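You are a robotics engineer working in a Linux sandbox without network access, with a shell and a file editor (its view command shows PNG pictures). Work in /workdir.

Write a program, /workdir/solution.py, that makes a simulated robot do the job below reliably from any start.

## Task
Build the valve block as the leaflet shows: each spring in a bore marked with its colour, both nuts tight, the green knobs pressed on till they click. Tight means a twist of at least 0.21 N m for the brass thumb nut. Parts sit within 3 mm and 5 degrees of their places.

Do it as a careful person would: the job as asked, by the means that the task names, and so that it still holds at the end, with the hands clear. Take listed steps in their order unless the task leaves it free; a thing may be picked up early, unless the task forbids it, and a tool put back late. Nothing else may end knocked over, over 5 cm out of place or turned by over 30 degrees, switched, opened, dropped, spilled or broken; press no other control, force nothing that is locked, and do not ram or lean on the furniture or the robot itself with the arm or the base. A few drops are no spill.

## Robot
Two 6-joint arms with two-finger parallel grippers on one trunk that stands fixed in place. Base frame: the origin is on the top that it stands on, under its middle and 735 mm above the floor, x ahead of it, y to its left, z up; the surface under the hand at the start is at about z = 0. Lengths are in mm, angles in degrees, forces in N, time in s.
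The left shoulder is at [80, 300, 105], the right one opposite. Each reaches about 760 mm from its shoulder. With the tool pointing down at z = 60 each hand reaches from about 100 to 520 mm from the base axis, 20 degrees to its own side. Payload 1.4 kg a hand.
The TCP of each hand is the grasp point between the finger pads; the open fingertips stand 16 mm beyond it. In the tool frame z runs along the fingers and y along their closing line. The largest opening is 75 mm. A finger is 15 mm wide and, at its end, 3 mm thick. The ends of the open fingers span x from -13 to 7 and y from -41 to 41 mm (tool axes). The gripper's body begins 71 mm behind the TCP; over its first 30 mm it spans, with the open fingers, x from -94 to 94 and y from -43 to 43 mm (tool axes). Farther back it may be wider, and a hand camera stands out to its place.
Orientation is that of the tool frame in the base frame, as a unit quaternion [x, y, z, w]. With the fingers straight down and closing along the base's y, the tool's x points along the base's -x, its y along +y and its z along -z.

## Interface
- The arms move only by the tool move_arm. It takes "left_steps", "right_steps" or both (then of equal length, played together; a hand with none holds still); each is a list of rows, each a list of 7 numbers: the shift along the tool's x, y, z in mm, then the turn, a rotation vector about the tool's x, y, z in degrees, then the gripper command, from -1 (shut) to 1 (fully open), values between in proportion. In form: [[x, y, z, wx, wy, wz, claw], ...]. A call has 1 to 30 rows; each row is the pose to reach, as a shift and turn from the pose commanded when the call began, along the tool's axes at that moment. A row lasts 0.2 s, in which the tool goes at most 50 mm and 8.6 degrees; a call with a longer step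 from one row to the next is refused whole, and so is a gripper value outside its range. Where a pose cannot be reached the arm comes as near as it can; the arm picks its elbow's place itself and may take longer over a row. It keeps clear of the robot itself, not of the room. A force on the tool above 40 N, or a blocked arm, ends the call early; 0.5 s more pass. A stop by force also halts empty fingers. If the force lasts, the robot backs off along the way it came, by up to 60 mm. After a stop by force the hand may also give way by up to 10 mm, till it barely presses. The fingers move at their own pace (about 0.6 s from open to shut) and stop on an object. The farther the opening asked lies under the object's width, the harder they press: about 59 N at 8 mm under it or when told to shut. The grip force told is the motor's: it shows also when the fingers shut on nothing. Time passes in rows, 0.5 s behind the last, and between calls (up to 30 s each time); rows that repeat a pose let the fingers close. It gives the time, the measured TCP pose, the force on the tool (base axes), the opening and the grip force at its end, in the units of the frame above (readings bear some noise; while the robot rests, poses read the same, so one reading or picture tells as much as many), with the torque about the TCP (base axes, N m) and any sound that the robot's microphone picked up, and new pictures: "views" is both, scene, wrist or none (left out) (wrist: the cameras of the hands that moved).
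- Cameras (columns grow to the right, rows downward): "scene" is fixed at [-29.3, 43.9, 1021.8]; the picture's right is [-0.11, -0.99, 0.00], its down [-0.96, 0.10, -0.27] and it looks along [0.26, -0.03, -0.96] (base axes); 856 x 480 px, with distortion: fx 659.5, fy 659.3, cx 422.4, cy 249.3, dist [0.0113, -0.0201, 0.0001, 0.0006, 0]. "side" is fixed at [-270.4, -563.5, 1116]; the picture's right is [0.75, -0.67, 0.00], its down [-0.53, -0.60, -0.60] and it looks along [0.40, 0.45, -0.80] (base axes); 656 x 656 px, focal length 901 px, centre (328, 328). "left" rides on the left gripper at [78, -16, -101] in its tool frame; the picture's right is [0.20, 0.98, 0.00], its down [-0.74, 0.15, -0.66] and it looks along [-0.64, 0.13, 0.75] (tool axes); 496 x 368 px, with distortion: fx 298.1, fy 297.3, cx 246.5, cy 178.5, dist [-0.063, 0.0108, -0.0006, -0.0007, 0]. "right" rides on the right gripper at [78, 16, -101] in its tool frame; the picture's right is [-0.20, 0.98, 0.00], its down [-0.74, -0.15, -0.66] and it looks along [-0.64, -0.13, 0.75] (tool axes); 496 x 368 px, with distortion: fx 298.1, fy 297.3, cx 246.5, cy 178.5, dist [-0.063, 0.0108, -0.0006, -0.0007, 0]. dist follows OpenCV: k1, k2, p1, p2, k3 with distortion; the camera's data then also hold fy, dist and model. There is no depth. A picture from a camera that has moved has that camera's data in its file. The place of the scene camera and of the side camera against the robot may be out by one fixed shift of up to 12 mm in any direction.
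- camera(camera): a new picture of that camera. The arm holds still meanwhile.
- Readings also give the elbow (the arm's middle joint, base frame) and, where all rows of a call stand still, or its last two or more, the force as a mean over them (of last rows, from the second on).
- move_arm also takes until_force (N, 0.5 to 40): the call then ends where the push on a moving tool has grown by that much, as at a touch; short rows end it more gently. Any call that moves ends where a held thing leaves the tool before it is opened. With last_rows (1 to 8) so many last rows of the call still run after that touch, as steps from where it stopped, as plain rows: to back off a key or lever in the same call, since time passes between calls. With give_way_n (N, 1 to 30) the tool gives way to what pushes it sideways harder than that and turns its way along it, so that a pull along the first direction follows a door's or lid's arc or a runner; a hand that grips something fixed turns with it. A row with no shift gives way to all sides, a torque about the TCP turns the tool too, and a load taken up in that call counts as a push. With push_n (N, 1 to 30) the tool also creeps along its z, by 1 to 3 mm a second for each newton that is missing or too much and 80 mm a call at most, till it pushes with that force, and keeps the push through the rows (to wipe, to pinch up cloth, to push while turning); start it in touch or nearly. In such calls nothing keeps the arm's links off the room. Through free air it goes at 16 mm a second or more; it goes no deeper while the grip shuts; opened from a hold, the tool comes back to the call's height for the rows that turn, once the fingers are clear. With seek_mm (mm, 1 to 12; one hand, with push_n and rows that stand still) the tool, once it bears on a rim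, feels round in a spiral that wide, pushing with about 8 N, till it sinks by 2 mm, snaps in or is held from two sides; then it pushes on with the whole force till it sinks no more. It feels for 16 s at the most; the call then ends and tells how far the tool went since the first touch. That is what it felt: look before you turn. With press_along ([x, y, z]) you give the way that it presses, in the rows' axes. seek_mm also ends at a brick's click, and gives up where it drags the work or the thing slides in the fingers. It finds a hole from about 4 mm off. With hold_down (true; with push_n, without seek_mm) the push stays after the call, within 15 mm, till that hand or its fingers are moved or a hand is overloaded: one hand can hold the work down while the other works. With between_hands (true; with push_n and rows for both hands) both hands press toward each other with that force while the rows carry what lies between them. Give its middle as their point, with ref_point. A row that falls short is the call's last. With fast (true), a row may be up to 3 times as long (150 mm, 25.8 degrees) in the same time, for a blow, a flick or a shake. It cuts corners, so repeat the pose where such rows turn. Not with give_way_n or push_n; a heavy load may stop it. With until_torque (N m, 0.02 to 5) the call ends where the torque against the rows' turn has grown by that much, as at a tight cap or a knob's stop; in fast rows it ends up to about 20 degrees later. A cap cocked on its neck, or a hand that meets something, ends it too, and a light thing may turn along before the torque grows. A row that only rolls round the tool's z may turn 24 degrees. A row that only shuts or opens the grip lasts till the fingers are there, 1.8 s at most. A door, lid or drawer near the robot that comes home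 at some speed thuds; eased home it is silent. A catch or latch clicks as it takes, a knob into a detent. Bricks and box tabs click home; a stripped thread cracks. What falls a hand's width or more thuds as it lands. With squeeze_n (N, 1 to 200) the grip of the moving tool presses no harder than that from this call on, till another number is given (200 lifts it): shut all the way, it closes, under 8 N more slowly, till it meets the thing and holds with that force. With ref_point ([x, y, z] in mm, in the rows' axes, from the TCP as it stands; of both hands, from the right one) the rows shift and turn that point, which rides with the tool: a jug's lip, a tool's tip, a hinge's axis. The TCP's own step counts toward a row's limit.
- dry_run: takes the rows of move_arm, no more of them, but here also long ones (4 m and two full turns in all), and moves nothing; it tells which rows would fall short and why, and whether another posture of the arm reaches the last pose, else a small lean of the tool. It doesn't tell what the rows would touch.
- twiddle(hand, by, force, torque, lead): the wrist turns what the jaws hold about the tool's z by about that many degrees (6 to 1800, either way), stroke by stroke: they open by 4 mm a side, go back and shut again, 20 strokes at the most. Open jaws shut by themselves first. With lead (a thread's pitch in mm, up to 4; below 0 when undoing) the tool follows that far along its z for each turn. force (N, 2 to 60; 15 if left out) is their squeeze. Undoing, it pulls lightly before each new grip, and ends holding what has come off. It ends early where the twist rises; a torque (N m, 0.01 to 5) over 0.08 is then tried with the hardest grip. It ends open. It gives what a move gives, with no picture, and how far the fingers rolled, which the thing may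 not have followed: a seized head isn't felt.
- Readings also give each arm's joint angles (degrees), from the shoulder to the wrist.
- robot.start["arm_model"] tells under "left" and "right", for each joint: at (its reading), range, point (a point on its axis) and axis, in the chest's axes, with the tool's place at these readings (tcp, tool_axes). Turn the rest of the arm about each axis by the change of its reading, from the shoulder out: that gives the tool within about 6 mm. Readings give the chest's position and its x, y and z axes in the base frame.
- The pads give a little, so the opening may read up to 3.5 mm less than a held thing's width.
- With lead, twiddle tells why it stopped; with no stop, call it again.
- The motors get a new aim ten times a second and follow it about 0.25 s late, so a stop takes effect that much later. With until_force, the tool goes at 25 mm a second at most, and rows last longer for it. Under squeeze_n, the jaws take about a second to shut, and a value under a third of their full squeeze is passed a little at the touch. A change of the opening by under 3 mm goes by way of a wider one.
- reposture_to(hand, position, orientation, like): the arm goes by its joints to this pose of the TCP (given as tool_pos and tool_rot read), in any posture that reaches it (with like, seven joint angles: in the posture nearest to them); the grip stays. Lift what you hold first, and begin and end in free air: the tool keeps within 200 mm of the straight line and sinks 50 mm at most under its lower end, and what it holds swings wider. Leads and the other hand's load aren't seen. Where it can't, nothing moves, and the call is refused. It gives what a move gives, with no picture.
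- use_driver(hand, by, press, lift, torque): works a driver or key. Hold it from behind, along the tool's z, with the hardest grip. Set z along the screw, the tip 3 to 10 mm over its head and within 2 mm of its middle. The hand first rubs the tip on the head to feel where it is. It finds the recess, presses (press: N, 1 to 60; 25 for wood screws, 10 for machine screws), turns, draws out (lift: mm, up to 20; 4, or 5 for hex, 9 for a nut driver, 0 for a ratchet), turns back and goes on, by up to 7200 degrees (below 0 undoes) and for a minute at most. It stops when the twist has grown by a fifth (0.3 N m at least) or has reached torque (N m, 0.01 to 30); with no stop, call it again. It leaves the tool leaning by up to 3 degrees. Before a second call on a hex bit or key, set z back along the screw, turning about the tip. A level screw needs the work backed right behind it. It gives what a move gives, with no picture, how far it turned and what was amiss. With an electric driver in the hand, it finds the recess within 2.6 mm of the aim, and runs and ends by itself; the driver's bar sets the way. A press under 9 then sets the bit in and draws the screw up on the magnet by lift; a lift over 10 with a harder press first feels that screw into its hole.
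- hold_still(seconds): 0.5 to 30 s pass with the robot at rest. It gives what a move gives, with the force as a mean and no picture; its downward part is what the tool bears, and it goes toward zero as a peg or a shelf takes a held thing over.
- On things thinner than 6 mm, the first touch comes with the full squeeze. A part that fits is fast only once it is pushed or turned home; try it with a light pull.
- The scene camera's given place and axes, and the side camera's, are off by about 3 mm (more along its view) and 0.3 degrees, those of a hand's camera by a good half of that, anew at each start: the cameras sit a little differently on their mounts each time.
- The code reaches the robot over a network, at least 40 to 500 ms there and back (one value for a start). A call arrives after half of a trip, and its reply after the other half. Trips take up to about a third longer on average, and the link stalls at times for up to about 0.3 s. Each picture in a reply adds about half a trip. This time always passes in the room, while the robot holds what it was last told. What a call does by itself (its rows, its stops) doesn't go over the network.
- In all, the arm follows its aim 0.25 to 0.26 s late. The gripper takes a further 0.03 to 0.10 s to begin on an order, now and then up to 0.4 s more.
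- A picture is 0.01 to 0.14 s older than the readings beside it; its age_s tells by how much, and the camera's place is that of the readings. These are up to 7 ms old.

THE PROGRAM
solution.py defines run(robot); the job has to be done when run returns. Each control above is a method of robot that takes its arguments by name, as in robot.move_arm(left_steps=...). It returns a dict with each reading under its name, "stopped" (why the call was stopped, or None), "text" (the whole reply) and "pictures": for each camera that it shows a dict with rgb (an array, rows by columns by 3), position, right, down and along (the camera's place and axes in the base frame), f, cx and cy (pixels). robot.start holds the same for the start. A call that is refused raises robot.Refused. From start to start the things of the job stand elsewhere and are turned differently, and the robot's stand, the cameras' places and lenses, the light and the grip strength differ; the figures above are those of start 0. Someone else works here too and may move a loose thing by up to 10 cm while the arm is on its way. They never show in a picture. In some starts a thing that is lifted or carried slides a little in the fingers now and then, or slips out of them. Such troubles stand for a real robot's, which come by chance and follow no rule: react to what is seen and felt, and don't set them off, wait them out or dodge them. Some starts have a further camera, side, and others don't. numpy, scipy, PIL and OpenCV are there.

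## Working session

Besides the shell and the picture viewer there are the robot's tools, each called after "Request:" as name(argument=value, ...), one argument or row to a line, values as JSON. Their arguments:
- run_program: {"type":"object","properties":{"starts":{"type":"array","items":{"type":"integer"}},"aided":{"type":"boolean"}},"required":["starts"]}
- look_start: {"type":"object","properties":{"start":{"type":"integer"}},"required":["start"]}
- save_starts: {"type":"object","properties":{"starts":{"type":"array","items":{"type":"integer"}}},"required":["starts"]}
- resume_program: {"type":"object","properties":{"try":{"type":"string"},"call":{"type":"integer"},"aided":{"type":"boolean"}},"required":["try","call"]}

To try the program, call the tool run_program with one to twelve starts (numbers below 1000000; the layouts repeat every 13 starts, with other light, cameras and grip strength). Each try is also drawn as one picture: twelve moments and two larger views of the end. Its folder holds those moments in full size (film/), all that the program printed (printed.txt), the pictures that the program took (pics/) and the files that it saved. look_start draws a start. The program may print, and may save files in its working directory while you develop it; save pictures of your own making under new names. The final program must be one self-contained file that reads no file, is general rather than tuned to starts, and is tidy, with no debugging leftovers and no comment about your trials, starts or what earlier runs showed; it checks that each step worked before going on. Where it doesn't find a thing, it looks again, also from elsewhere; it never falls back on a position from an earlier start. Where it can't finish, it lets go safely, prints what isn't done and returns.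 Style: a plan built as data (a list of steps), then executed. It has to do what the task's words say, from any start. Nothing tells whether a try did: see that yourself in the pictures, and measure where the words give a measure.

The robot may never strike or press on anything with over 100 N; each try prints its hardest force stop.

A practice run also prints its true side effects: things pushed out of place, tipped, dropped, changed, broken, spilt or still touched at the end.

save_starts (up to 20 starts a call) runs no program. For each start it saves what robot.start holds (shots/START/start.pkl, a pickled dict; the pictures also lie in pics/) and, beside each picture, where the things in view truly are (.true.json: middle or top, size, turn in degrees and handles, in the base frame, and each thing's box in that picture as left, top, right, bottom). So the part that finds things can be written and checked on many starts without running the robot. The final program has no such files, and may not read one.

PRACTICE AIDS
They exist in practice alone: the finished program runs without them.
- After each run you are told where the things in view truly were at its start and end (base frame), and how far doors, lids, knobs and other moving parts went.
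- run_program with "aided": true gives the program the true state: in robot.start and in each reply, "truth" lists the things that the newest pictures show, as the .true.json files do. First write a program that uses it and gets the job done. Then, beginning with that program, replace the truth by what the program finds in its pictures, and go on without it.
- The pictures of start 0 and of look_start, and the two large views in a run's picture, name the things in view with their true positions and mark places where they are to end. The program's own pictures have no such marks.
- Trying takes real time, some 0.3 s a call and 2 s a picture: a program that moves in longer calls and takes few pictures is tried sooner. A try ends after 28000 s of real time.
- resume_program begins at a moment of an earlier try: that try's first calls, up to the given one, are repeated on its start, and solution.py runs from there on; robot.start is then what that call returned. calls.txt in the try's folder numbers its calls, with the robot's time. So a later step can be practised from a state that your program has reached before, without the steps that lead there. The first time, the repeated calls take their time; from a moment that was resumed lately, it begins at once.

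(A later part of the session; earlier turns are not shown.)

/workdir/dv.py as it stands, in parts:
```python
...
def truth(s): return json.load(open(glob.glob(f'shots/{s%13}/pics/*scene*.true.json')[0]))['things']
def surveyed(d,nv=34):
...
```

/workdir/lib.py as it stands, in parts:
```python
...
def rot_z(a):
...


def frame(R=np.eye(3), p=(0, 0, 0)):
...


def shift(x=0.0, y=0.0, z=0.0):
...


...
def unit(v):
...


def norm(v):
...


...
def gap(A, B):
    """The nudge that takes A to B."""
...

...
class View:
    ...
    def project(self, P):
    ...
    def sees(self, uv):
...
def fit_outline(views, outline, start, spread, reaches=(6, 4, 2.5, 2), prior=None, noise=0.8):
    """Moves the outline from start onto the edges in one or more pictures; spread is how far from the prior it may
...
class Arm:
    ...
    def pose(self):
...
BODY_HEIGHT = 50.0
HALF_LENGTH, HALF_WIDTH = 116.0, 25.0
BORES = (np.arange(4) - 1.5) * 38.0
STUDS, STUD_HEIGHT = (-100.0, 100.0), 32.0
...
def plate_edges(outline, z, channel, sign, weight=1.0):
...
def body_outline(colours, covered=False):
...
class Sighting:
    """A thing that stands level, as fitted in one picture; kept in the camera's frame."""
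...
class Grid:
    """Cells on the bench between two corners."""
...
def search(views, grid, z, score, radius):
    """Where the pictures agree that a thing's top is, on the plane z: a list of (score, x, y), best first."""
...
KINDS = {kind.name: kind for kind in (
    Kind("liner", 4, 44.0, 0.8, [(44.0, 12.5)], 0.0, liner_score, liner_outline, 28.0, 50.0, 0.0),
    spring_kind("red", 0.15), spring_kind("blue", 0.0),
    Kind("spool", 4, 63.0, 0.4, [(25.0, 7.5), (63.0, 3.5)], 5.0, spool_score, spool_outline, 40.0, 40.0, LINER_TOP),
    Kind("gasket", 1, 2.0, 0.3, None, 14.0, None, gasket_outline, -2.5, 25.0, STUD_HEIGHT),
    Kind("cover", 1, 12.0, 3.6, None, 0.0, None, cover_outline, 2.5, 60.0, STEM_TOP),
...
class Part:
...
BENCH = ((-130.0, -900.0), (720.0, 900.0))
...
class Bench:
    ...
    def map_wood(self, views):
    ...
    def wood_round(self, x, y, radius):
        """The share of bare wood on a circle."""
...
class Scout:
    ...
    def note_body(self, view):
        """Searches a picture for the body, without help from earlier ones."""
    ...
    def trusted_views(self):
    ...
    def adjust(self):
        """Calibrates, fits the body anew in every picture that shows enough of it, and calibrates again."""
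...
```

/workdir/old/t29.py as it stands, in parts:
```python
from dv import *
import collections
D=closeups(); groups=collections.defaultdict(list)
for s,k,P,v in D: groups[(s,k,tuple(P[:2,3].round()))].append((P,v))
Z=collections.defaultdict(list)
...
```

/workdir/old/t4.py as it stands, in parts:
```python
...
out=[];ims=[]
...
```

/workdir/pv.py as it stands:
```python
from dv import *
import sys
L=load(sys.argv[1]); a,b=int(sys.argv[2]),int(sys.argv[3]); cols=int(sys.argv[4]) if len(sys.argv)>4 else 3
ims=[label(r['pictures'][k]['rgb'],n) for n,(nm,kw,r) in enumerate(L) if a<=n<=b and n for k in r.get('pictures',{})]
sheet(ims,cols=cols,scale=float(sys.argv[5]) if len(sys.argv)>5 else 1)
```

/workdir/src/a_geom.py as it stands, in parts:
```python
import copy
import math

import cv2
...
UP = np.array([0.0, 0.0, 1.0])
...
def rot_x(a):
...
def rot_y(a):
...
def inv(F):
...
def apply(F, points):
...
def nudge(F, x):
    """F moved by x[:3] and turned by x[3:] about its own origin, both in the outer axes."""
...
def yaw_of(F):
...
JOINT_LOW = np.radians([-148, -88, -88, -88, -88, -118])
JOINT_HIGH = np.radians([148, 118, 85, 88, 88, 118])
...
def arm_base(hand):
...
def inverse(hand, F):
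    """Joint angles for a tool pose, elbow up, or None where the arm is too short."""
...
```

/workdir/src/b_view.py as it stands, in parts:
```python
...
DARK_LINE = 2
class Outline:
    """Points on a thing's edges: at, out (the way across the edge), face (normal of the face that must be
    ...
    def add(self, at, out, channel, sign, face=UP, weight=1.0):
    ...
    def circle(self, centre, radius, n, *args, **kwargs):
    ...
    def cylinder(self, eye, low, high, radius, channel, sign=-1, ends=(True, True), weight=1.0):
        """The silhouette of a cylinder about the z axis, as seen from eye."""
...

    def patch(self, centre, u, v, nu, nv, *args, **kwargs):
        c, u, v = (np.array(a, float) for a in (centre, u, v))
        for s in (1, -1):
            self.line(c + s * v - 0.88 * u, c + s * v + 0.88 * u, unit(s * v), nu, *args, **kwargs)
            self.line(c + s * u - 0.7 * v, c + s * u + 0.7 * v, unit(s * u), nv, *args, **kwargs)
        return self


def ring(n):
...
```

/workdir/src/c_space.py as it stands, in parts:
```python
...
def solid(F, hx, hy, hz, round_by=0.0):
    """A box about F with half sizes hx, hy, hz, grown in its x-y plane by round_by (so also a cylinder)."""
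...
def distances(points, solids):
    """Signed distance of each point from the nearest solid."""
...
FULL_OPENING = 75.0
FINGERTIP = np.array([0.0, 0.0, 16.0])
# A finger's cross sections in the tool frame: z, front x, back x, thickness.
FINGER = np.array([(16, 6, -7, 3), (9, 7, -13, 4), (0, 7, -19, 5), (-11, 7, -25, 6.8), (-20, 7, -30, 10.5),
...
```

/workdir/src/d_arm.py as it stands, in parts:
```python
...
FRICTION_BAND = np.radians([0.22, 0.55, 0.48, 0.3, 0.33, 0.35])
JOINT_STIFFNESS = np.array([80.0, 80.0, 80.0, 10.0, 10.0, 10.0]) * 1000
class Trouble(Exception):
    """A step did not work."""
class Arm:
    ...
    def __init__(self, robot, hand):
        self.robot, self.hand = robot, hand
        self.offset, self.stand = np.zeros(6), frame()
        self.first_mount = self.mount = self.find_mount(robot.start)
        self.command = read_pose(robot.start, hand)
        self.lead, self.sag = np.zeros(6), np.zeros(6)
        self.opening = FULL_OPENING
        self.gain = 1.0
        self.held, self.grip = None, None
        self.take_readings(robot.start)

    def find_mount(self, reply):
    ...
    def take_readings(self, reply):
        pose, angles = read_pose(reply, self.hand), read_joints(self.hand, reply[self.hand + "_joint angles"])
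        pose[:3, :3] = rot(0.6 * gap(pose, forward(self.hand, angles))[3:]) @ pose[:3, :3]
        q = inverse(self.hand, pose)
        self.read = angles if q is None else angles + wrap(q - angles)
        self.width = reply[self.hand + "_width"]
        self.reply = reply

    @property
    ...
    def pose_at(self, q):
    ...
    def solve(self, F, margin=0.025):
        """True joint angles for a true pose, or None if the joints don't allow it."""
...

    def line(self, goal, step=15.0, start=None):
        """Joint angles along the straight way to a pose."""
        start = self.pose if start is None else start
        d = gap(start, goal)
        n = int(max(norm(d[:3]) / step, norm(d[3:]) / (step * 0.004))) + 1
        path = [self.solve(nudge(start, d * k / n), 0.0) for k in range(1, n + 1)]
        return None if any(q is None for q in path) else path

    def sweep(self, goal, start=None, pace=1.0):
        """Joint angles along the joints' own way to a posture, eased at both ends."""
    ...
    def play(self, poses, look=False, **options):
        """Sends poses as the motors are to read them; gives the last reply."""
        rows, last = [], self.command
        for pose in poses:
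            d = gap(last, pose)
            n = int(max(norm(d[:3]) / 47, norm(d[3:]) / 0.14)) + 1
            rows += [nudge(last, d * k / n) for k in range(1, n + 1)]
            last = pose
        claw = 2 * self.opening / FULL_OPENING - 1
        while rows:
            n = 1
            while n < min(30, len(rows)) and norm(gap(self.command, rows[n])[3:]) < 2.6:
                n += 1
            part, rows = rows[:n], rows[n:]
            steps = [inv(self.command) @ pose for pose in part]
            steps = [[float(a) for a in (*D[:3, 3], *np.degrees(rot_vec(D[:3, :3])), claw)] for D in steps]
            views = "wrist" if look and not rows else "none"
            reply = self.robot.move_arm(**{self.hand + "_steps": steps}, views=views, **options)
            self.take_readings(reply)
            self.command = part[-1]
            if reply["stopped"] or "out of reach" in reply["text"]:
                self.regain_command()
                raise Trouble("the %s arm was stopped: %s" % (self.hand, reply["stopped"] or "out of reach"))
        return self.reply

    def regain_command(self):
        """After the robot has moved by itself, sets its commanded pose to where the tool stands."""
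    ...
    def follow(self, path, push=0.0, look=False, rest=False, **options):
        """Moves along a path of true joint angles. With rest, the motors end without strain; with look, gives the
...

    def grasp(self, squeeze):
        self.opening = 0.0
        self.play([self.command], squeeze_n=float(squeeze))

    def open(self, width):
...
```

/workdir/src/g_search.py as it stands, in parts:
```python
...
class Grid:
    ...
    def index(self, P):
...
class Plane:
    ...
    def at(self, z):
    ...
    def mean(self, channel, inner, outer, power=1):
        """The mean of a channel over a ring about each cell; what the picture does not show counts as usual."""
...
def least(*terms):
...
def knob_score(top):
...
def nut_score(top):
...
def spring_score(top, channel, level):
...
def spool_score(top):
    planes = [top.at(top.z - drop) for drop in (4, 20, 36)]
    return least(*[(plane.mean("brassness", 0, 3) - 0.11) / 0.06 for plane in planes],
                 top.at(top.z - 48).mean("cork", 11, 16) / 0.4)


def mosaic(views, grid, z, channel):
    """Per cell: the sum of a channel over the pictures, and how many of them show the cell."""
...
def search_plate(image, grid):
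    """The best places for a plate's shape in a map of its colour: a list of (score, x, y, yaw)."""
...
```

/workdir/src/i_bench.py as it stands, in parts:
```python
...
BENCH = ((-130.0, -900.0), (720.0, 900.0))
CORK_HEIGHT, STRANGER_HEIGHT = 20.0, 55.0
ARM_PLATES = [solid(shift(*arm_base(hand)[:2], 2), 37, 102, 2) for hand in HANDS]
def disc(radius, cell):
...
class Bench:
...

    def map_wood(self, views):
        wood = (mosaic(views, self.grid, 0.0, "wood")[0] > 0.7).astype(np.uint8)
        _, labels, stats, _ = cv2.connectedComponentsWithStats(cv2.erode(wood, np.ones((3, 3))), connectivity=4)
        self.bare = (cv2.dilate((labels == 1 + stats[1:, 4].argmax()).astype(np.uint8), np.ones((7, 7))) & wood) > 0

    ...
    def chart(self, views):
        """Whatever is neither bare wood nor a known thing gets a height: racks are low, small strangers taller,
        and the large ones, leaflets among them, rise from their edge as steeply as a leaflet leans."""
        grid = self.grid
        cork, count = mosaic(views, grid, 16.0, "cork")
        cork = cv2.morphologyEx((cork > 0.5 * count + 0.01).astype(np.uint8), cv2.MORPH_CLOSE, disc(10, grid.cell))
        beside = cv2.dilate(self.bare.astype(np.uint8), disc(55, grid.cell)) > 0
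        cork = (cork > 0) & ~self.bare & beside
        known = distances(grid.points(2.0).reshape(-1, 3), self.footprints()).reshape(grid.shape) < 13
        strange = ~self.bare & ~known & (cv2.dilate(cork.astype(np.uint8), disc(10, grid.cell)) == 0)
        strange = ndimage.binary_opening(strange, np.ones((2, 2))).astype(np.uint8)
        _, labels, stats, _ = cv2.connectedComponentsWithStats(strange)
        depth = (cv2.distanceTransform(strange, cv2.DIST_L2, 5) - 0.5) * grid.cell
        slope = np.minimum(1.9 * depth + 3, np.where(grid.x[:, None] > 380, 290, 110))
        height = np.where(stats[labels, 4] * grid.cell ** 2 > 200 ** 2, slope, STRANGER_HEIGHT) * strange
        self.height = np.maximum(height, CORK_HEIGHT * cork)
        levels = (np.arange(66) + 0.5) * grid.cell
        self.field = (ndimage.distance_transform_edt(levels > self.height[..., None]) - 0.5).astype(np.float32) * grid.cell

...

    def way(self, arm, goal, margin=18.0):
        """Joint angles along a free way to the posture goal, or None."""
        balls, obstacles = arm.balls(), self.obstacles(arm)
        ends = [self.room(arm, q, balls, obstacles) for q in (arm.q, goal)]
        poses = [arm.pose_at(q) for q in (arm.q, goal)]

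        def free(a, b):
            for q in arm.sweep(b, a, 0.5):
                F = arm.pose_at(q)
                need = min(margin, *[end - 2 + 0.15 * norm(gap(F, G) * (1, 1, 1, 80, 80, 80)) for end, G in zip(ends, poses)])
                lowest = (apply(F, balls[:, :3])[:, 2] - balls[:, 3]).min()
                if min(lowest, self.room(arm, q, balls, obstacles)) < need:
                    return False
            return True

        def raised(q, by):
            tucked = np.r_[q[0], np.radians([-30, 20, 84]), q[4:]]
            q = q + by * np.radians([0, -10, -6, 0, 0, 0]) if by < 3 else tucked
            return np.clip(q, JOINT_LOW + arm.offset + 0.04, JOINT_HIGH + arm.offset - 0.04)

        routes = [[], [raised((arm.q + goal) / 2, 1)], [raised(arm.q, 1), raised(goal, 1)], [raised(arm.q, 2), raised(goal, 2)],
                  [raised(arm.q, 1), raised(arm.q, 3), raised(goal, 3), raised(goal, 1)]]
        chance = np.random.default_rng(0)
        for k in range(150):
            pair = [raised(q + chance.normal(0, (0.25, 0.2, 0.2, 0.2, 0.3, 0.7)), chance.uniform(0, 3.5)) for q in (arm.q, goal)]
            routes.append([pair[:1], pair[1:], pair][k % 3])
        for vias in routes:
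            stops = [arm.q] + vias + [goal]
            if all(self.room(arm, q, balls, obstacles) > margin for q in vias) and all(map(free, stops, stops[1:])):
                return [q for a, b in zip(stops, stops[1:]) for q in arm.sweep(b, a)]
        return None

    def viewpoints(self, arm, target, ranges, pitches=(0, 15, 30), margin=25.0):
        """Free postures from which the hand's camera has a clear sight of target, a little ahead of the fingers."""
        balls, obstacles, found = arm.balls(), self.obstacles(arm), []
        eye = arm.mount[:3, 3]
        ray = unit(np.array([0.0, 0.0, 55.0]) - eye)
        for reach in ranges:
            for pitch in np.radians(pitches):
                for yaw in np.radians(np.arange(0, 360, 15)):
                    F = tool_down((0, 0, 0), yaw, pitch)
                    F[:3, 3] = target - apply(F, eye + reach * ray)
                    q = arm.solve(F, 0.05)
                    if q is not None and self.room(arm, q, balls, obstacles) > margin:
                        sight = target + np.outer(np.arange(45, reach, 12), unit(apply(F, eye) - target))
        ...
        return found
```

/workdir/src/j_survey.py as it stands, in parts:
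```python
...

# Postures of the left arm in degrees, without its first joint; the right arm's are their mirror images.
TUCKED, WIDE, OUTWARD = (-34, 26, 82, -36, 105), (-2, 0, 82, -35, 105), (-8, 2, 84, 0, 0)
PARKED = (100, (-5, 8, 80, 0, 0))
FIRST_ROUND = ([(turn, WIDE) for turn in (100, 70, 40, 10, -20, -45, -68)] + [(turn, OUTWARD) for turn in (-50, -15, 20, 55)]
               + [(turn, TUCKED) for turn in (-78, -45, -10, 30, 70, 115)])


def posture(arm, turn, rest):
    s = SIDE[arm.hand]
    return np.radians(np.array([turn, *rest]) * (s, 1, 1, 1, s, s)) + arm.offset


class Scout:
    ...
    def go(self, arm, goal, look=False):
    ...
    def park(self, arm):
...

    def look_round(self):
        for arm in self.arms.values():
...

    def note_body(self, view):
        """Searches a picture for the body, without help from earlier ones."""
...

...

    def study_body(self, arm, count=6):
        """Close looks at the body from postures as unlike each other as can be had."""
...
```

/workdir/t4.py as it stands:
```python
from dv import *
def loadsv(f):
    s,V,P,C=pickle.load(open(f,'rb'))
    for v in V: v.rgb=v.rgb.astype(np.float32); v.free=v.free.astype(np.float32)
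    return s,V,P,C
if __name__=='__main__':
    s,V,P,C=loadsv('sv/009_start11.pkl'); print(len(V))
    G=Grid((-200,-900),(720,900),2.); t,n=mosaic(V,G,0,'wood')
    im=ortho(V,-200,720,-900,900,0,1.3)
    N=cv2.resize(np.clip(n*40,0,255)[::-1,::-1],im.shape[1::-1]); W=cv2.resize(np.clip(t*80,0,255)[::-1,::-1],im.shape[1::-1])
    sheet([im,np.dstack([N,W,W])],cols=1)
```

View /workdir/v/a.png

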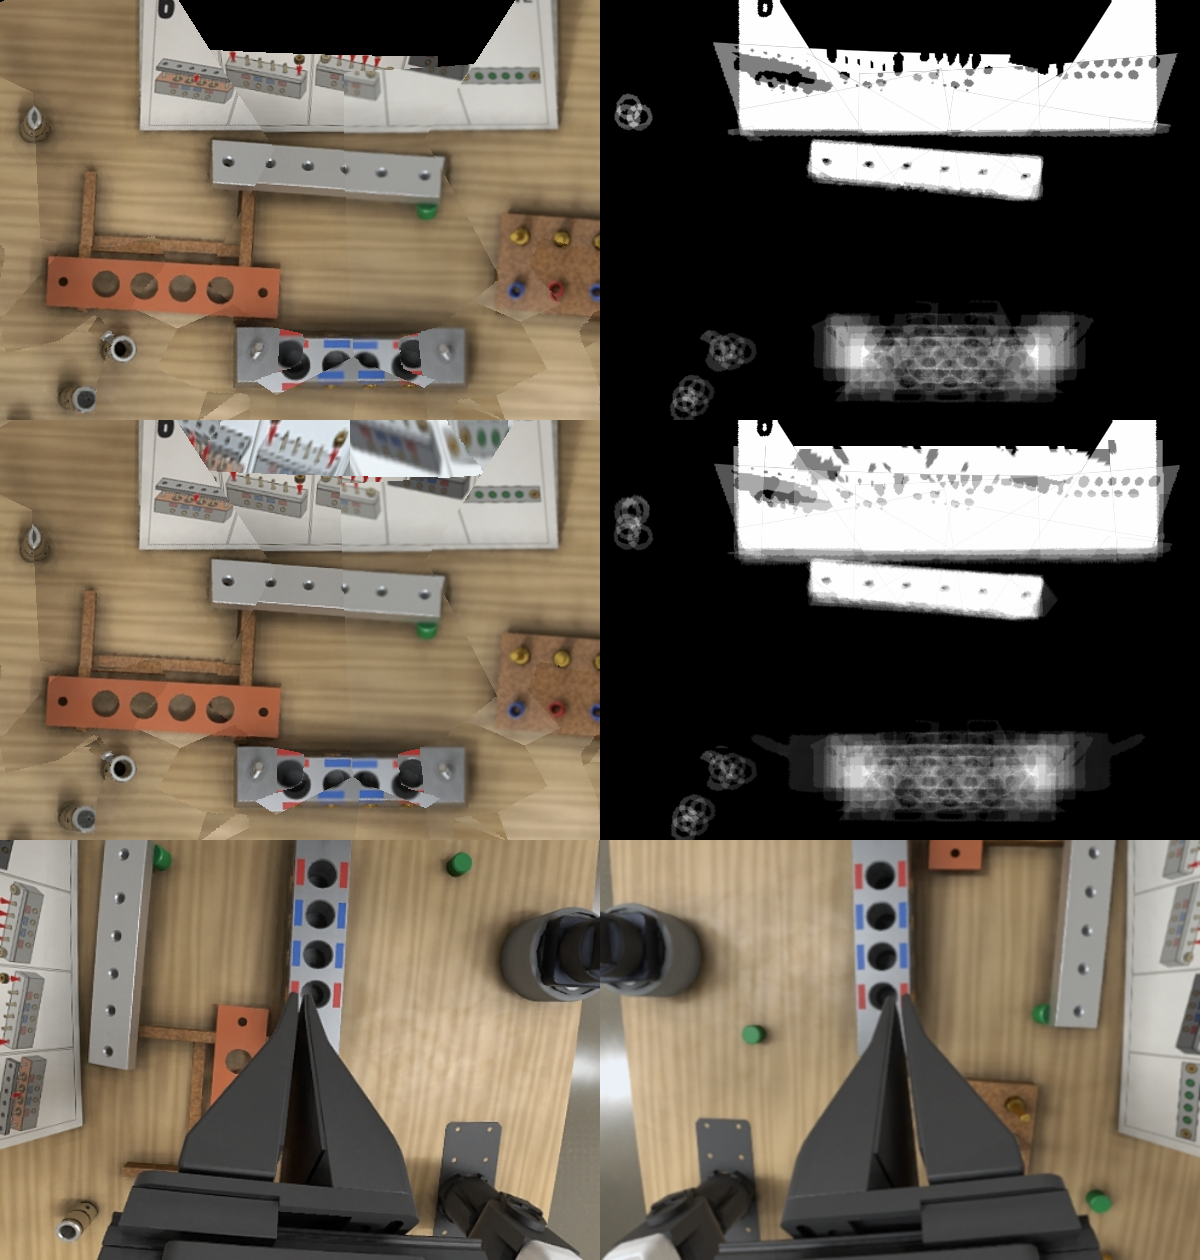

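```bash
cd /workdir
cat > t8.py <<'EOF'
from t4 import *
import sys
def marks(sc,names=('knob','nut')):
    V=sc.trusted_views(); G=Grid(*BENCH,2.); b=sc.bench; b.map_wood(V); n=0
    for name in names:
        k=KINDS[name]
        for s,x,y in search(V,G,k.rest+k.height,k.score,k.radius):
            if s<.5 or b.wood_round(x,y,k.radius+15)<.4: continue
            m=Part(k,shift(x,y,0))
            for v in V:
                ray=m.middle-v.pose[:3,3]
                if norm(ray)<520 and unit(ray)[2]<-.6 and v.sees(v.project(m.middle)):
                    f=fit_outline(v,k.outline,m.pose,(8,8,.1,.001,.001,.001),(6,3,2))
                    if f.share>.7 and f.count>30:
                        f.info=np.zeros((6,6)); f.info[:3,:3]=(np.eye(3)-np.outer(unit(ray),unit(ray)))/.6**2
                        sc.sightings.append(Sighting(v,m,f)); n+=1
    return n
def errors(sc,s):
    V=sc.trusted_views(); T=truth(s); out=[]
    for t in T:
        if 'gasket' in t['name'] and t.get('tilt',0)<1:
            P=frame(rot_z(np.radians(t['yaw'])),(*t['centre'][:2],14)); W=sorted([v for v in V if v.sees(v.project(P[:3,3]))],key=lambda v:norm(v.pose[:3,3]-P[:3,3]))[:6]
            f=fit_outline(W,gasket_outline,P,(15,15,10,.15,.15,.1),(10,7,4,2.5,2)); out.append(('g',round(f.share,2),gap(P,f.pose)[:3]-d0(sc)))
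    G=Grid(*BENCH,2.); H=search(V,G,44,liner_score,12.5); E=[]
    for t in T:
        if 'liner' in t['name']:
            h=min(H,key=lambda h:norm(np.array(h[1:])-t['centre'][:2])); E.append(norm(np.array(h[1:])-t['centre'][:2]-d0(sc)[:2]))
    return out,np.array(E)
def d0(sc):
    p=sc.bench.body.pose[:3,3]; return np.array([p[0]-260,p[1]-round(p[1]/100)*100,0])
for d in (['runs/009_start5','runs/009_start10','runs/009_start11','runs/009_start8'],['runs/013_start15','runs/011_start3','runs/014_start2','runs/008_start12'])[int(sys.argv[1])]:
    s=int(d.split('start')[1]); L,sc,V=surveyed(d,26 if '008' in d else 34)
    for v in V[34:46]:
        if '008' not in d and sc.note_body(v): sc.views.append(v)
    sc.adjust(); print(d,d0(sc),errors(sc,s)); n=marks(sc); sc.adjust(); print('    marks',n,d0(sc),errors(sc,s),flush=True)
EOF
(OMP_NUM_THREADS=1 python3 t8.py 0 > o0.txt 2>&1 &  OMP_NUM_THREADS=1 python3 t8.py 1 > o1.txt 2>&1; wait); cat o0.txt o1.txt
```

```text
runs/009_start5 [ 0.74 -1.08  0.  ] ([('g', 0.77, array([ 0.72,  0.55, -0.29]))], array([0.96, 1.19, 1.65, 2.09]))
    marks 38 [ 0.62 -0.91  0.  ] ([('g', 0.77, array([ 0.92,  0.06, -0.45]))], array([1.15, 1.25, 1.1 , 1.95]))
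runs/009_start10 [ 0.33 -0.73  0.  ] ([('g', 0.85, array([-0.61,  0.24, -1.24]))], array([1.52, 2.41, 2.34, 5.48]))
    marks 34 [ 0.26 -0.9   0.  ] ([('g', 0.89, array([ 0.01, -0.29, -1.  ]))], array([3.38, 2.57, 0.28, 5.37]))
runs/009_start11 [ 0.43 -0.96  0.  ] ([('g', 0.77, array([-0.76,  0.44, -1.08]))], array([2.43, 1.73, 1.43, 1.73]))
    marks 45 [ 0.61 -0.75  0.  ] ([('g', 0.79, array([-0.9 ,  0.36, -1.05]))], array([2.37, 1.77, 1.62, 1.77]))
runs/009_start8 [ 0.33 -0.74  0.  ] ([('g', 0.66, array([-0.35,  0.42, -0.33]))], array([1.52, 1.77, 2.76, 3.34]))
    marks 36 [ 0.34 -0.61  0.  ] ([('g', 0.62, array([-0.47,  0.37, -0.34]))], array([1.47, 1.65, 2.64, 3.36]))
runs/013_start15 [-0.36 -2.44  0.  ] ([('g', 0.49, array([-1.55,  0.22, -0.52]))], array([0.66, 0.78, 1.73, 1.7 ]))
    marks 45 [-0.53 -2.65  0.  ] ([('g', 0.52, array([-0.47,  0.47, -1.65]))], array([0.63, 1.43, 1.52, 3.03]))
runs/011_start3 [-0.54  1.15  0.  ] ([('g', 0.59, array([-1.12, -1.04,  0.2 ]))], array([0.49, 1.86, 0.49, 2.72]))
    marks 42 [-0.49  0.96  0.  ] ([('g', 0.56, array([-0.7 , -0.84, -0.26]))], array([0.51, 1.79, 0.51, 2.69]))
runs/014_start2 [-0.27 -2.22  0.  ] ([('g', 0.58, array([-1.3 ,  0.79, -0.43]))], array([0.82, 0.77, 2.12, 1.75]))
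    marks 34 [-0.12 -2.72  0.  ] ([('g', 0.58, array([-0.81,  1.62, -1.18]))], array([0.3 , 1.56, 1.91, 2.02]))
runs/008_start12 [ 1.17 -2.7   0.  ] ([('g', 0.83, array([ 3.01, -1.8 , -1.77]))], array([3.27, 2.85, 2.83, 2.3 ]))
    marks 21 [ 1.35 -2.55  0.  ] ([('g', 0.83, array([ 3.08, -1.85, -1.12]))], array([3.03, 2.69, 2.63, 0.57]))
```

```bash
cd /workdir && cp -r src old/src_0030 && python3 - <<'EOF'
import re
def sub(path,old,new,count=1):
    t=open(path).read(); assert old in t,(path,old); open(path,'w').write(t.replace(old,new,count))
sub('src/a_geom.py','import copy\n','import collections\nimport copy\n')
sub('src/c_space.py','FINGERTIP = np.array([0.0, 0.0, 16.0])\n','')
sub('src/b_view.py','''    def patch(self, centre''','''    def join(self, other, F):
        """Adds another outline that stands at F."""
        self.parts += [(apply(F, at), out @ F[:3, :3].T, face @ F[:3, :3].T, *rest) for at, out, face, *rest in other.parts]
        return self

    def patch(self, centre''')
sub('src/g_search.py','''    return least(*[(plane.mean("brassness", 0, 3) - 0.11) / 0.06 for plane in planes],
                 top.at(top.z - 48).mean("cork", 11, 16) / 0.4)''','''    return least(*[(plane.mean("brassness", 0, 3) - 0.11) / 0.06 for plane in planes],
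                 (top.at(top.z - 48).mean("cork", 11, 16) + planes[0].mean("wood", 9, 14)) / 0.4)''')
# arm
sub('src/d_arm.py','''        self.held, self.grip = None, None
''','''        self.held, self.grip = None, None
        self.heard = ""
''')
sub('src/d_arm.py','''        self.reply = reply
''','''        self.heard += " " + reply["heard"] if reply.get("heard") else ""
        self.reply = reply
''')
sub('src/d_arm.py','''    def line(self, goal''','''    def lifted(self, F, rise):
        """True joint angles for the tool so far above F, leaning outward as little as the wrist needs."""
        axis = unit(np.cross(F[:3, 3] - arm_base(self.hand), UP))
        postures = (self.solve(nudge(F, np.r_[0, 0, rise, lean * axis])) for lean in np.arange(0, 0.6, 0.03))
        return next((q for q in postures if q is not None), None)

    def line(self, goal''')
sub('src/d_arm.py','''            if reply["stopped"] or "out of reach" in reply["text"]:
                self.regain_command()
                raise Trouble("the %s arm was stopped: %s" % (self.hand, reply["stopped"] or "out of reach"))
''','''            stopped = reply["stopped"] or "out of reach" in reply["text"] and "out of reach"
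            if stopped:
                self.regain_command()
            if self.held and self.width < 0.85 * self.held.kind.width - 2:
                part, self.held = self.held, None
                raise Trouble("the %s slipped out of the %s hand" % (part.kind.name, self.hand))
            if stopped:
                raise Trouble("the %s arm was stopped: %s" % (self.hand, stopped))
''')
sub('src/d_arm.py','''    def grasp(self, squeeze):''','''    def rise(self, by, look=False):
        """Lifts the tool straight up."""
        start = self.pose
        path = [self.lifted(start, z) for z in np.linspace(0, by, int(by / 9) + 2)[1:]]
        return self.follow([q for q in path if q is not None] or None, look=look)

    def twist(self):
        """The clockwise twist that the tool gives, in N m: as the last joint strains, and as the robot reckons it."""
        strain = self.read[5] - inverse(self.hand, self.command)[5]
        return (strain - FRICTION_BAND[5]) * JOINT_STIFFNESS[5] / 1000, self.reply[self.hand + "_torque"][2]

    def grasp(self, squeeze):''')
# bench
sub('src/i_bench.py','CORK_HEIGHT, STRANGER_HEIGHT = 20.0, 55.0','RACK_HEIGHT, REST_HEIGHT, STRANGER_HEIGHT = 20.0, 14.0, 55.0')
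sub('src/i_bench.py','''        self.height = np.maximum(height, CORK_HEIGHT * cork)
''','''        rack = cv2.morphologyEx(cork.astype(np.uint8), cv2.MORPH_OPEN, disc(25, grid.cell))
        cork = cork * np.where(cv2.dilate(rack, disc(15, grid.cell)), RACK_HEIGHT, REST_HEIGHT)
        for part in self.loose():
            if not part.kind.steps:
                local = np.abs(apply(inv(part.pose), grid.points(part.pose[2, 3])))
                cork[(local[..., 0] < 55) & (local[..., 1] < 55) & (cork == REST_HEIGHT) & (part.kind.name == "gasket")] = 0
                cork[(local[..., 0] < HALF_LENGTH + 5) & (local[..., 1] < HALF_WIDTH + 5)] = 0
        self.height = np.maximum(height, cork)
''')
sub('src/i_bench.py','''    def map_wood(self, views):''','''    def loose(self, name=None):
        return [part for part in self.parts if part.seat is None and name in (None, part.kind.name)]

    def fitted(self, name=None, x=None):
        return [part for part in self.parts if part.seat is not None and name in (None, part.kind.name) and x in (None, part.seat[0, 3])]

    def assembly(self, eye, skip=None):
        """The outline of the body and of what shows of the parts in it."""
        outline = body_outline(self.body.colours, bool(self.fitted("gasket")))
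        for part in self.fitted():
            name, x = part.kind.name, part.seat[0, 3]
            hidden = self.fitted("knob", x) if name == "spool" else self.fitted("cover") if name == "gasket" else False
            if part is not skip and not hidden and name in ("spool", "gasket", "cover", "knob"):
                outline.join(part.kind.crown(apply(inv(part.seat), eye)), part.seat)
        return outline

    def map_wood(self, views):''')
t=open('src/i_bench.py').read()
a=t.index('    def way(self'); b=t.index('    def viewpoints')
t=t[:a]+'''    def way(self, arm, goal, margin=18.0):
        """Joint angles along a free way to the posture goal, or None. It starts and ends straight up and down."""
        balls, obstacles = arm.balls(), self.obstacles(arm)

        def room(q):
            return min(self.room(arm, q, balls, obstacles), (apply(arm.pose_at(q), balls[:, :3])[:, 2] - balls[:, 3]).min() - 25)

        def climb(q):
            rungs, F = [q], arm.pose_at(q)
            while room(rungs[-1]) < margin and len(rungs) < 7:
                higher = arm.lifted(F, 15.0 * len(rungs))
                if higher is None or room(higher) < room(rungs[-1]) - 3:
                    break
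                rungs.append(higher)
            return rungs

        def free(a, b):
            return all(room(q) >= min(margin, *[end - 2 + 0.15 * norm(gap(arm.pose_at(q), F) * (1, 1, 1, 80, 80, 80)) for end, F in ends])
                       for q in arm.sweep(b, a, 0.5))

        def raised(q, by):
            tucked = np.r_[q[0], np.radians([-30, 20, 84]), q[4:]]
            q = q + by * np.radians([0, -10, -6, 0, 0, 0]) if by < 3 else tucked
            return np.clip(q, JOINT_LOW + arm.offset + 0.04, JOINT_HIGH + arm.offset - 0.04)

        up, down = climb(arm.q), climb(goal)
        a, b = up[-1], down[-1]
        ends = [(room(q), arm.pose_at(q)) for q in (a, b)]
        routes = [[], [raised((a + b) / 2, 1)], [raised(a, 1), raised(b, 1)], [raised(a, 2), raised(b, 2)],
                  [raised(a, 1), raised(a, 3), raised(b, 3), raised(b, 1)]]
        chance = np.random.default_rng(0)
        for k in range(200):
            pair = [raised(q + chance.normal(0, (0.25, 0.2, 0.2, 0.2, 0.3, 0.7)), chance.uniform(0, 3.5)) for q in (a, b)]
            routes.append([pair[:1], pair[1:], pair][k % 3])
        for vias in routes:
            stops = [a] + vias + [b]
            if all(room(q) > margin for q in vias) and all(map(free, stops, stops[1:])):
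                return up[1:] + [q for p, r in zip(stops, stops[1:]) for q in arm.sweep(r, p)] + down[::-1]
        return None

'''+t[b:]
open('src/i_bench.py','w').write(t)
EOF
cat > src/h_parts.py <<'EOF'
# ---------------------------------------------------------------- the parts
# A part's frame lies in the middle of its foot, z up.

LINER_TOP, STEM_TOP = 2.0, 39.5


def liner_crown(eye):
    return Outline().circle((0, 0, 42.2), 7.95, 24, "light", 1).circle((0, 0, 42.2), 12.25, 30, "warmth", 1)


def liner_outline(eye):
    front = ring(40)[ring(40) @ unit(eye * (1, 1, 0)) > 0.3]
    outline = liner_crown(eye)
    for z in (6.0, 22.0, 38.0):
        outline.add(12.5 * front + z * UP, UP, "light", DARK_LINE, front)
    return outline


def spool_crown(eye):
    return Outline().cylinder(eye, 39, 62.2, 3.6, "brass", ends=(False, True))


def spool_outline(eye):
    return Outline().cylinder(eye, 30, 62.2, 3.6, "brass", ends=(False, True))


def whole_spool_outline(eye):
    return spool_outline(eye).cylinder(eye, 0.8, 24.5, 7.4, "brass", ends=(True, False))


def gasket_outline(eye):
    outline = plate_edges(Outline(), 1.5, "red", -1)
    for x in BORES:
        outline.circle((x, 0, 1.5), 13.3, 24, "red", 1)
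    for x in STUDS:
        outline.circle((x, 0, 1.5), 4.6, 12, "red", 1)
    return outline


def cover_crown(eye):
    return plate_edges(Outline(), 12.0, "sheen", -1)


def cover_outline(eye):
    outline = cover_crown(eye)
    for x in (*BORES, *STUDS):
        outline.circle((x, 0, 12.0), 5.9, 14, "light", 0)
    return outline


def nut_outline(eye):
    return Outline().cylinder(eye, 7, 15.5, 13.3, "brass")


def knob_outline(eye):
    return Outline().cylinder(eye, 0.3, 13.2, 10.75, "green")


class Kind:
    """A kind of part.
    steps: (height of the top, radius) of each round section; a plate has none.
    rests: the heights at which its foot may wait. look: what it is searched by.
    outline, whole, crown: its edges as they show where it waits, in the hand, and once it is fitted.
    tips, squeeze: how far above its foot the fingertips hold it, and how hard.
    mouth, inside, release, home: the heights of its foot above the body's top where it meets its seat, where it has
    surely entered, where it is let go, and where it ends."""

    def __init__(self, name, height, weight, steps, rests, look, outline, tips, squeeze, mouth, inside, release, home,
                 whole=None, crown=None):
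        self.name, self.height, self.weight, self.steps, self.rests, self.look = name, height, weight, steps, rests, look
        self.outline, self.whole, self.crown = outline, whole or outline, crown or outline
        self.tips, self.squeeze = tips, squeeze
        self.mouth, self.inside, self.release, self.home = mouth, inside, release, home
        self.radius = max(r for _, r in steps) if steps else HALF_WIDTH
        self.width = 2 * steps[-1][1] if steps else 2 * HALF_WIDTH


def spring_kind(colour, level):
    return Kind(colour + " spring", 18.0, 0.0, [(18.0, 7.0)], (RACK_HEIGHT, 0.0), lambda top: spring_score(top, colour + "ness", level),
                lambda eye: Outline().cylinder(eye, 0.5, 16, 6.85, colour),
                tips=11.0, squeeze=35.0, mouth=LINER_TOP, inside=-5.0, release=-7.0, home=-42.0)


RACK_HEIGHT, REST_HEIGHT = 20.0, 14.0
KINDS = {kind.name: kind for kind in (
    Kind("liner", 44.0, 0.8, [(44.0, 12.5)], (0.0,), liner_score, liner_outline, crown=liner_crown,
         tips=28.0, squeeze=50.0, mouth=0.0, inside=-7.0, release=-22.0, home=-42.0),
    spring_kind("red", 0.15),
    spring_kind("blue", 0.0),
    Kind("spool", 63.0, 0.4, [(25.0, 7.5), (63.0, 3.5)], (5.0, 0.0), spool_score, spool_outline, whole=whole_spool_outline,
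         crown=spool_crown, tips=40.0, squeeze=40.0, mouth=LINER_TOP, inside=-5.0, release=-22.0, home=-23.5),
    Kind("gasket", 2.0, 0.3, None, (REST_HEIGHT, 0.0), "orange", gasket_outline,
         tips=-2.5, squeeze=25.0, mouth=STUD_HEIGHT, inside=24.0, release=3.5, home=0.0),
    Kind("cover", 12.0, 3.6, None, (0.0, REST_HEIGHT + 2), "steel", cover_outline, crown=cover_crown,
         tips=2.5, squeeze=60.0, mouth=STEM_TOP, inside=25.0, release=2.5, home=2.0),
    Kind("nut", 16.0, 0.5, [(16.0, 13.4)], (0.0,), lambda top: nut_score(top.at(top.z - 2)), nut_outline,
         tips=6.0, squeeze=40.0, mouth=STUD_HEIGHT, inside=25.0, release=20.0, home=20.3),
    Kind("knob", 15.0, 0.1, [(15.0, 11.0)], (0.0,), lambda top: knob_score(top.at(top.z - 6)), knob_outline,
         tips=3.0, squeeze=50.0, mouth=STEM_TOP, inside=33.0, release=30.0, home=30.0))}


class Part:
    """score: how sure it is that this is such a part; seat: its pose in the body's frame once it is fitted."""

    def __init__(self, kind, pose, score=1.0):
        self.kind, self.pose, self.score, self.weight = kind, pose, score, kind.weight
        self.seat = None

    @property
    def middle(self):
        return apply(self.pose, (0, 0, self.kind.height / 2))

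    def solids(self):
        if not self.kind.steps:
            return [solid(self.pose @ shift(z=self.kind.height / 2), HALF_LENGTH, HALF_WIDTH, self.kind.height / 2)]
        return [solid(self.pose @ shift(z=top / 2), 0, 0, top / 2, radius) for top, radius in self.kind.steps]

    def balls(self):
        """Points on its skin, in its own frame, as balls of no size."""
        if self.kind.steps:
            points = np.vstack([ring(8) * radius + (0, 0, z) for top, radius in self.kind.steps for z in (0, top / 2, top)])
        else:
            points = np.array([(x, y, z) for x in np.linspace(-HALF_LENGTH, HALF_LENGTH, 25)
                               for y in (-HALF_WIDTH, 0, HALF_WIDTH) for z in (0, self.kind.height)])
        return np.c_[points, np.zeros(len(points))]

    def lies_on(self, plate):
        local = apply(inv(plate.pose) @ self.pose, self.balls()[:, :3])
        over = (np.abs(local[:, :2]) < (HALF_LENGTH + 2, HALF_WIDTH + 2)).all(1)
        return bool(over.any()) and local[over, 2].mean() > plate.kind.height / 2


class Body:
    """The valve body, and the colour that each bore is marked with."""

    def __init__(self, pose, colours):
        self.pose, self.colours = pose, colours

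    def solids(self):
        return [solid(self.pose @ shift(z=-BODY_HEIGHT / 2), HALF_LENGTH, HALF_WIDTH + 3, BODY_HEIGHT / 2)] + [
            solid(self.pose @ shift(x, 0, STUD_HEIGHT / 2), 0, 0, STUD_HEIGHT / 2, 4.0) for x in STUDS]


def fit_plate(kind, views, x, y, yaw):
    """A plate near that place as the pictures have it: lying flat, unless it is clearly propped up."""
    def fit(z, pitch, roll, spread):
        return fit_outline(views, kind.outline, frame(rot_z(yaw) @ rot_y(pitch) @ rot_x(roll), (x, y, z)), spread, (10, 7, 4, 2.5, 2))

    flat = max((fit(z, 0, 0, (15, 15, 1, 0.002, 0.002, 0.1)) for z in kind.rests), key=lambda f: f.count)
    leans = [(8, 0, 0), (18, 0.15, 0), (18, -0.15, 0), (10, 0, 0.3), (10, 0, -0.3)]
    free = max((fit(*lean, (15, 15, 10, 0.15, 0.15, 0.1)) for lean in leans), key=lambda f: f.count)
    return flat if flat.count > 0.9 * free.count else free
EOF
sed -i 's/^RACK_HEIGHT, REST_HEIGHT, STRANGER_HEIGHT = 20.0, 14.0, 55.0/STRANGER_HEIGHT = 55.0/' src/i_bench.py
python3 - <<'EOF'
t=open('/workdir/src/j_survey.py').read()
a=t.index('# Postures of'); b=t.index('def posture')
t=t[:a]+'''# Postures of the left arm in degrees, without its first joint; the right arm's are their mirror images.
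WIDE, OUTWARD = (-2, 0, 82, -35, 105), (-8, 2, 84, 0, 0)
TUCKED, TUCKED_BACK = (-34, 26, 82, -36, 105), (-34, 26, 82, 36, -105)
PARKED = (100, (-5, 8, 80, 0, 0))
ROUND = ([(turn, WIDE) for turn in (100, 70, 40, 10, -20, -45, -68)] + [(turn, OUTWARD) for turn in (-50, -15, 20, 55)]
         + [(turn, TUCKED) for turn in (-78, -45, -10, 30, 70, 115)] + [(turn, TUCKED_BACK) for turn in (15, 50, 85)])


'''+t[b:]
a=t.index('    def look_round'); b=t.index('    def note_body')
t=t[:a]+'''    def stand_back(self):
        """From the starting pose, up and round to the side."""
        for arm in self.arms.values():
            arm.opening = 2.0
            arm.follow(arm.sweep(np.r_[arm.q[0], posture(arm, *PARKED)[1:]]) + arm.sweep(posture(arm, *PARKED), np.r_[arm.q[0], posture(arm, *PARKED)[1:]]))

    def look_round(self, turned=0.0):
        """Each hand in turn passes high over its half of the bench."""
        self.views = []
        for arm in self.arms.values():
            arm.opening = 2.0
            self.views += [arm.follow(arm.sweep(posture(arm, turn + turned, rest)), look=True) for turn, rest in ROUND]
            arm.follow(arm.sweep(posture(arm, *PARKED)))

    def survey(self):
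        self.stand_back()
        for turned in (0.0, 12.0, 6.0):
            self.look_round(turned)
            if sum(map(self.note_body, self.views)):
                break
        else:
            raise Trouble("the valve body is nowhere to be seen")
        self.adjust()
        self.take_stock()
        for arm in self.arms.values():
            self.study_body(arm)
            self.adjust()
        self.take_stock()

    def survey_again(self, turned):
        for arm in self.arms.values():
            self.park(arm)
        self.look_round(turned)
        self.take_stock()

'''+t[b:]
t=t.replace('''    def study_body(self''','''    def take_stock(self):
        """Lists the loose parts anew and charts the bench."""
        bench, views = self.bench, self.trusted_views()
        bench.map_wood(views)
        bench.parts = bench.fitted()
        for kind in KINDS.values():
            bench.parts += self.find_round(kind, views) if kind.steps else self.find_plate(kind, views)
        bench.chart(views)

    def find_round(self, kind, views):
        found = []
        for rest in kind.rests:
            for score, x, y in search(views, Grid(*BENCH, 2.0), rest + kind.height, kind.look, kind.radius):
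                on_wood = self.bench.wood_round(x, y, kind.radius + 10) > 0.3
                apart = distances(np.array([(x, y, 25.0)]), self.bench.body.solids() + [s for p in found for s in p.solids()])[0]
                if score > 0.35 and apart > kind.radius - 3 and on_wood == (rest == 0) and self.bench.wood_round(x, y, 110) > 0.15:
                    found.append(Part(kind, shift(x, y, rest), score * (1.0 if rest == kind.rests[0] else 0.4)))
        return found

    def find_plate(self, kind, views):
        if self.bench.fitted(kind.name):
            return []
        grid = Grid(*BENCH, 4.0)
        total, count = mosaic(views, grid, 16.0, kind.look)
        cells = grid.points(25.0)
        likely = cv2.dilate(self.bench.bare.astype(np.uint8), disc(45, self.bench.grid.cell))[self.bench.grid.index(cells)]
        likely[distances(cells.reshape(-1, 3), self.bench.body.solids()).reshape(grid.shape) < 5] = 0
        for _, x, y, yaw in search_plate(total / (count + 1e-3) * likely, grid):
            place = np.array([x, y, 10.0])
            near = sorted((v for v in views if v.sees(v.project(place))), key=lambda v: norm(v.pose[:3, 3] - place))[:6]
            fit = fit_plate(kind, near, x, y, yaw) if near else None
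            if fit and fit.share > 0.45:
                return [Part(kind, fit.pose)]
        return []

    def close_looks(self, target, count=2):
        """Pictures of a place from nearby, from sides as far apart as can be had."""
        arms = sorted(filter(self.calibrated, self.arms.values()), key=lambda arm: norm(arm_base(arm.hand) - target))
        for arm, reach in itertools.product(arms, (220, 300)):
            arm.opening = 2.0
            choice = self.bench.viewpoints(arm, target, (reach,), (0, 15, 30))
            if choice:
                eyes = np.array([(arm.pose_at(q) @ arm.mount)[:3, 3] for q in choice])
                chosen = [int(np.argmax(np.linalg.norm(eyes - eyes.mean(0), axis=1)))]
                while len(chosen) < count:
                    chosen.append(int(np.argmax(np.linalg.norm(eyes[:, None] - eyes[chosen], axis=2).min(1))))
                return [self.go(arm, choice[k], look=True) for k in chosen]
        raise Trouble("no hand can look at that place")

    def examine(self, plate):
        """Finds how a plate lies from close by."""
        fit = fit_plate(plate.kind, self.close_looks(plate.middle), *plate.pose[:2, 3], yaw_of(plate.pose))
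        print("  examine", plate.kind.name, round(fit.share, 2), fit.pose[:3, 3], np.degrees([yaw_of(fit.pose), *np.arcsin(fit.pose[2, :2])]))  #dev
        if fit.share < 0.45 or norm((fit.pose - plate.pose)[:2, 3]) > 15:
            raise Trouble("the %s is not where it was" % plate.kind.name)
        plate.pose = fit.pose

    def study_body(self''')
open('/workdir/src/j_survey.py','w').write(t)
t=open('/workdir/src/a_geom.py').read(); open('/workdir/src/a_geom.py','w').write(t.replace('import copy\n','import copy\nimport itertools\n'))
EOF
git status >/dev/null 2>&1 || (git init -q . 2>/dev/null && echo "git ok")
```

```text
(no output)
```

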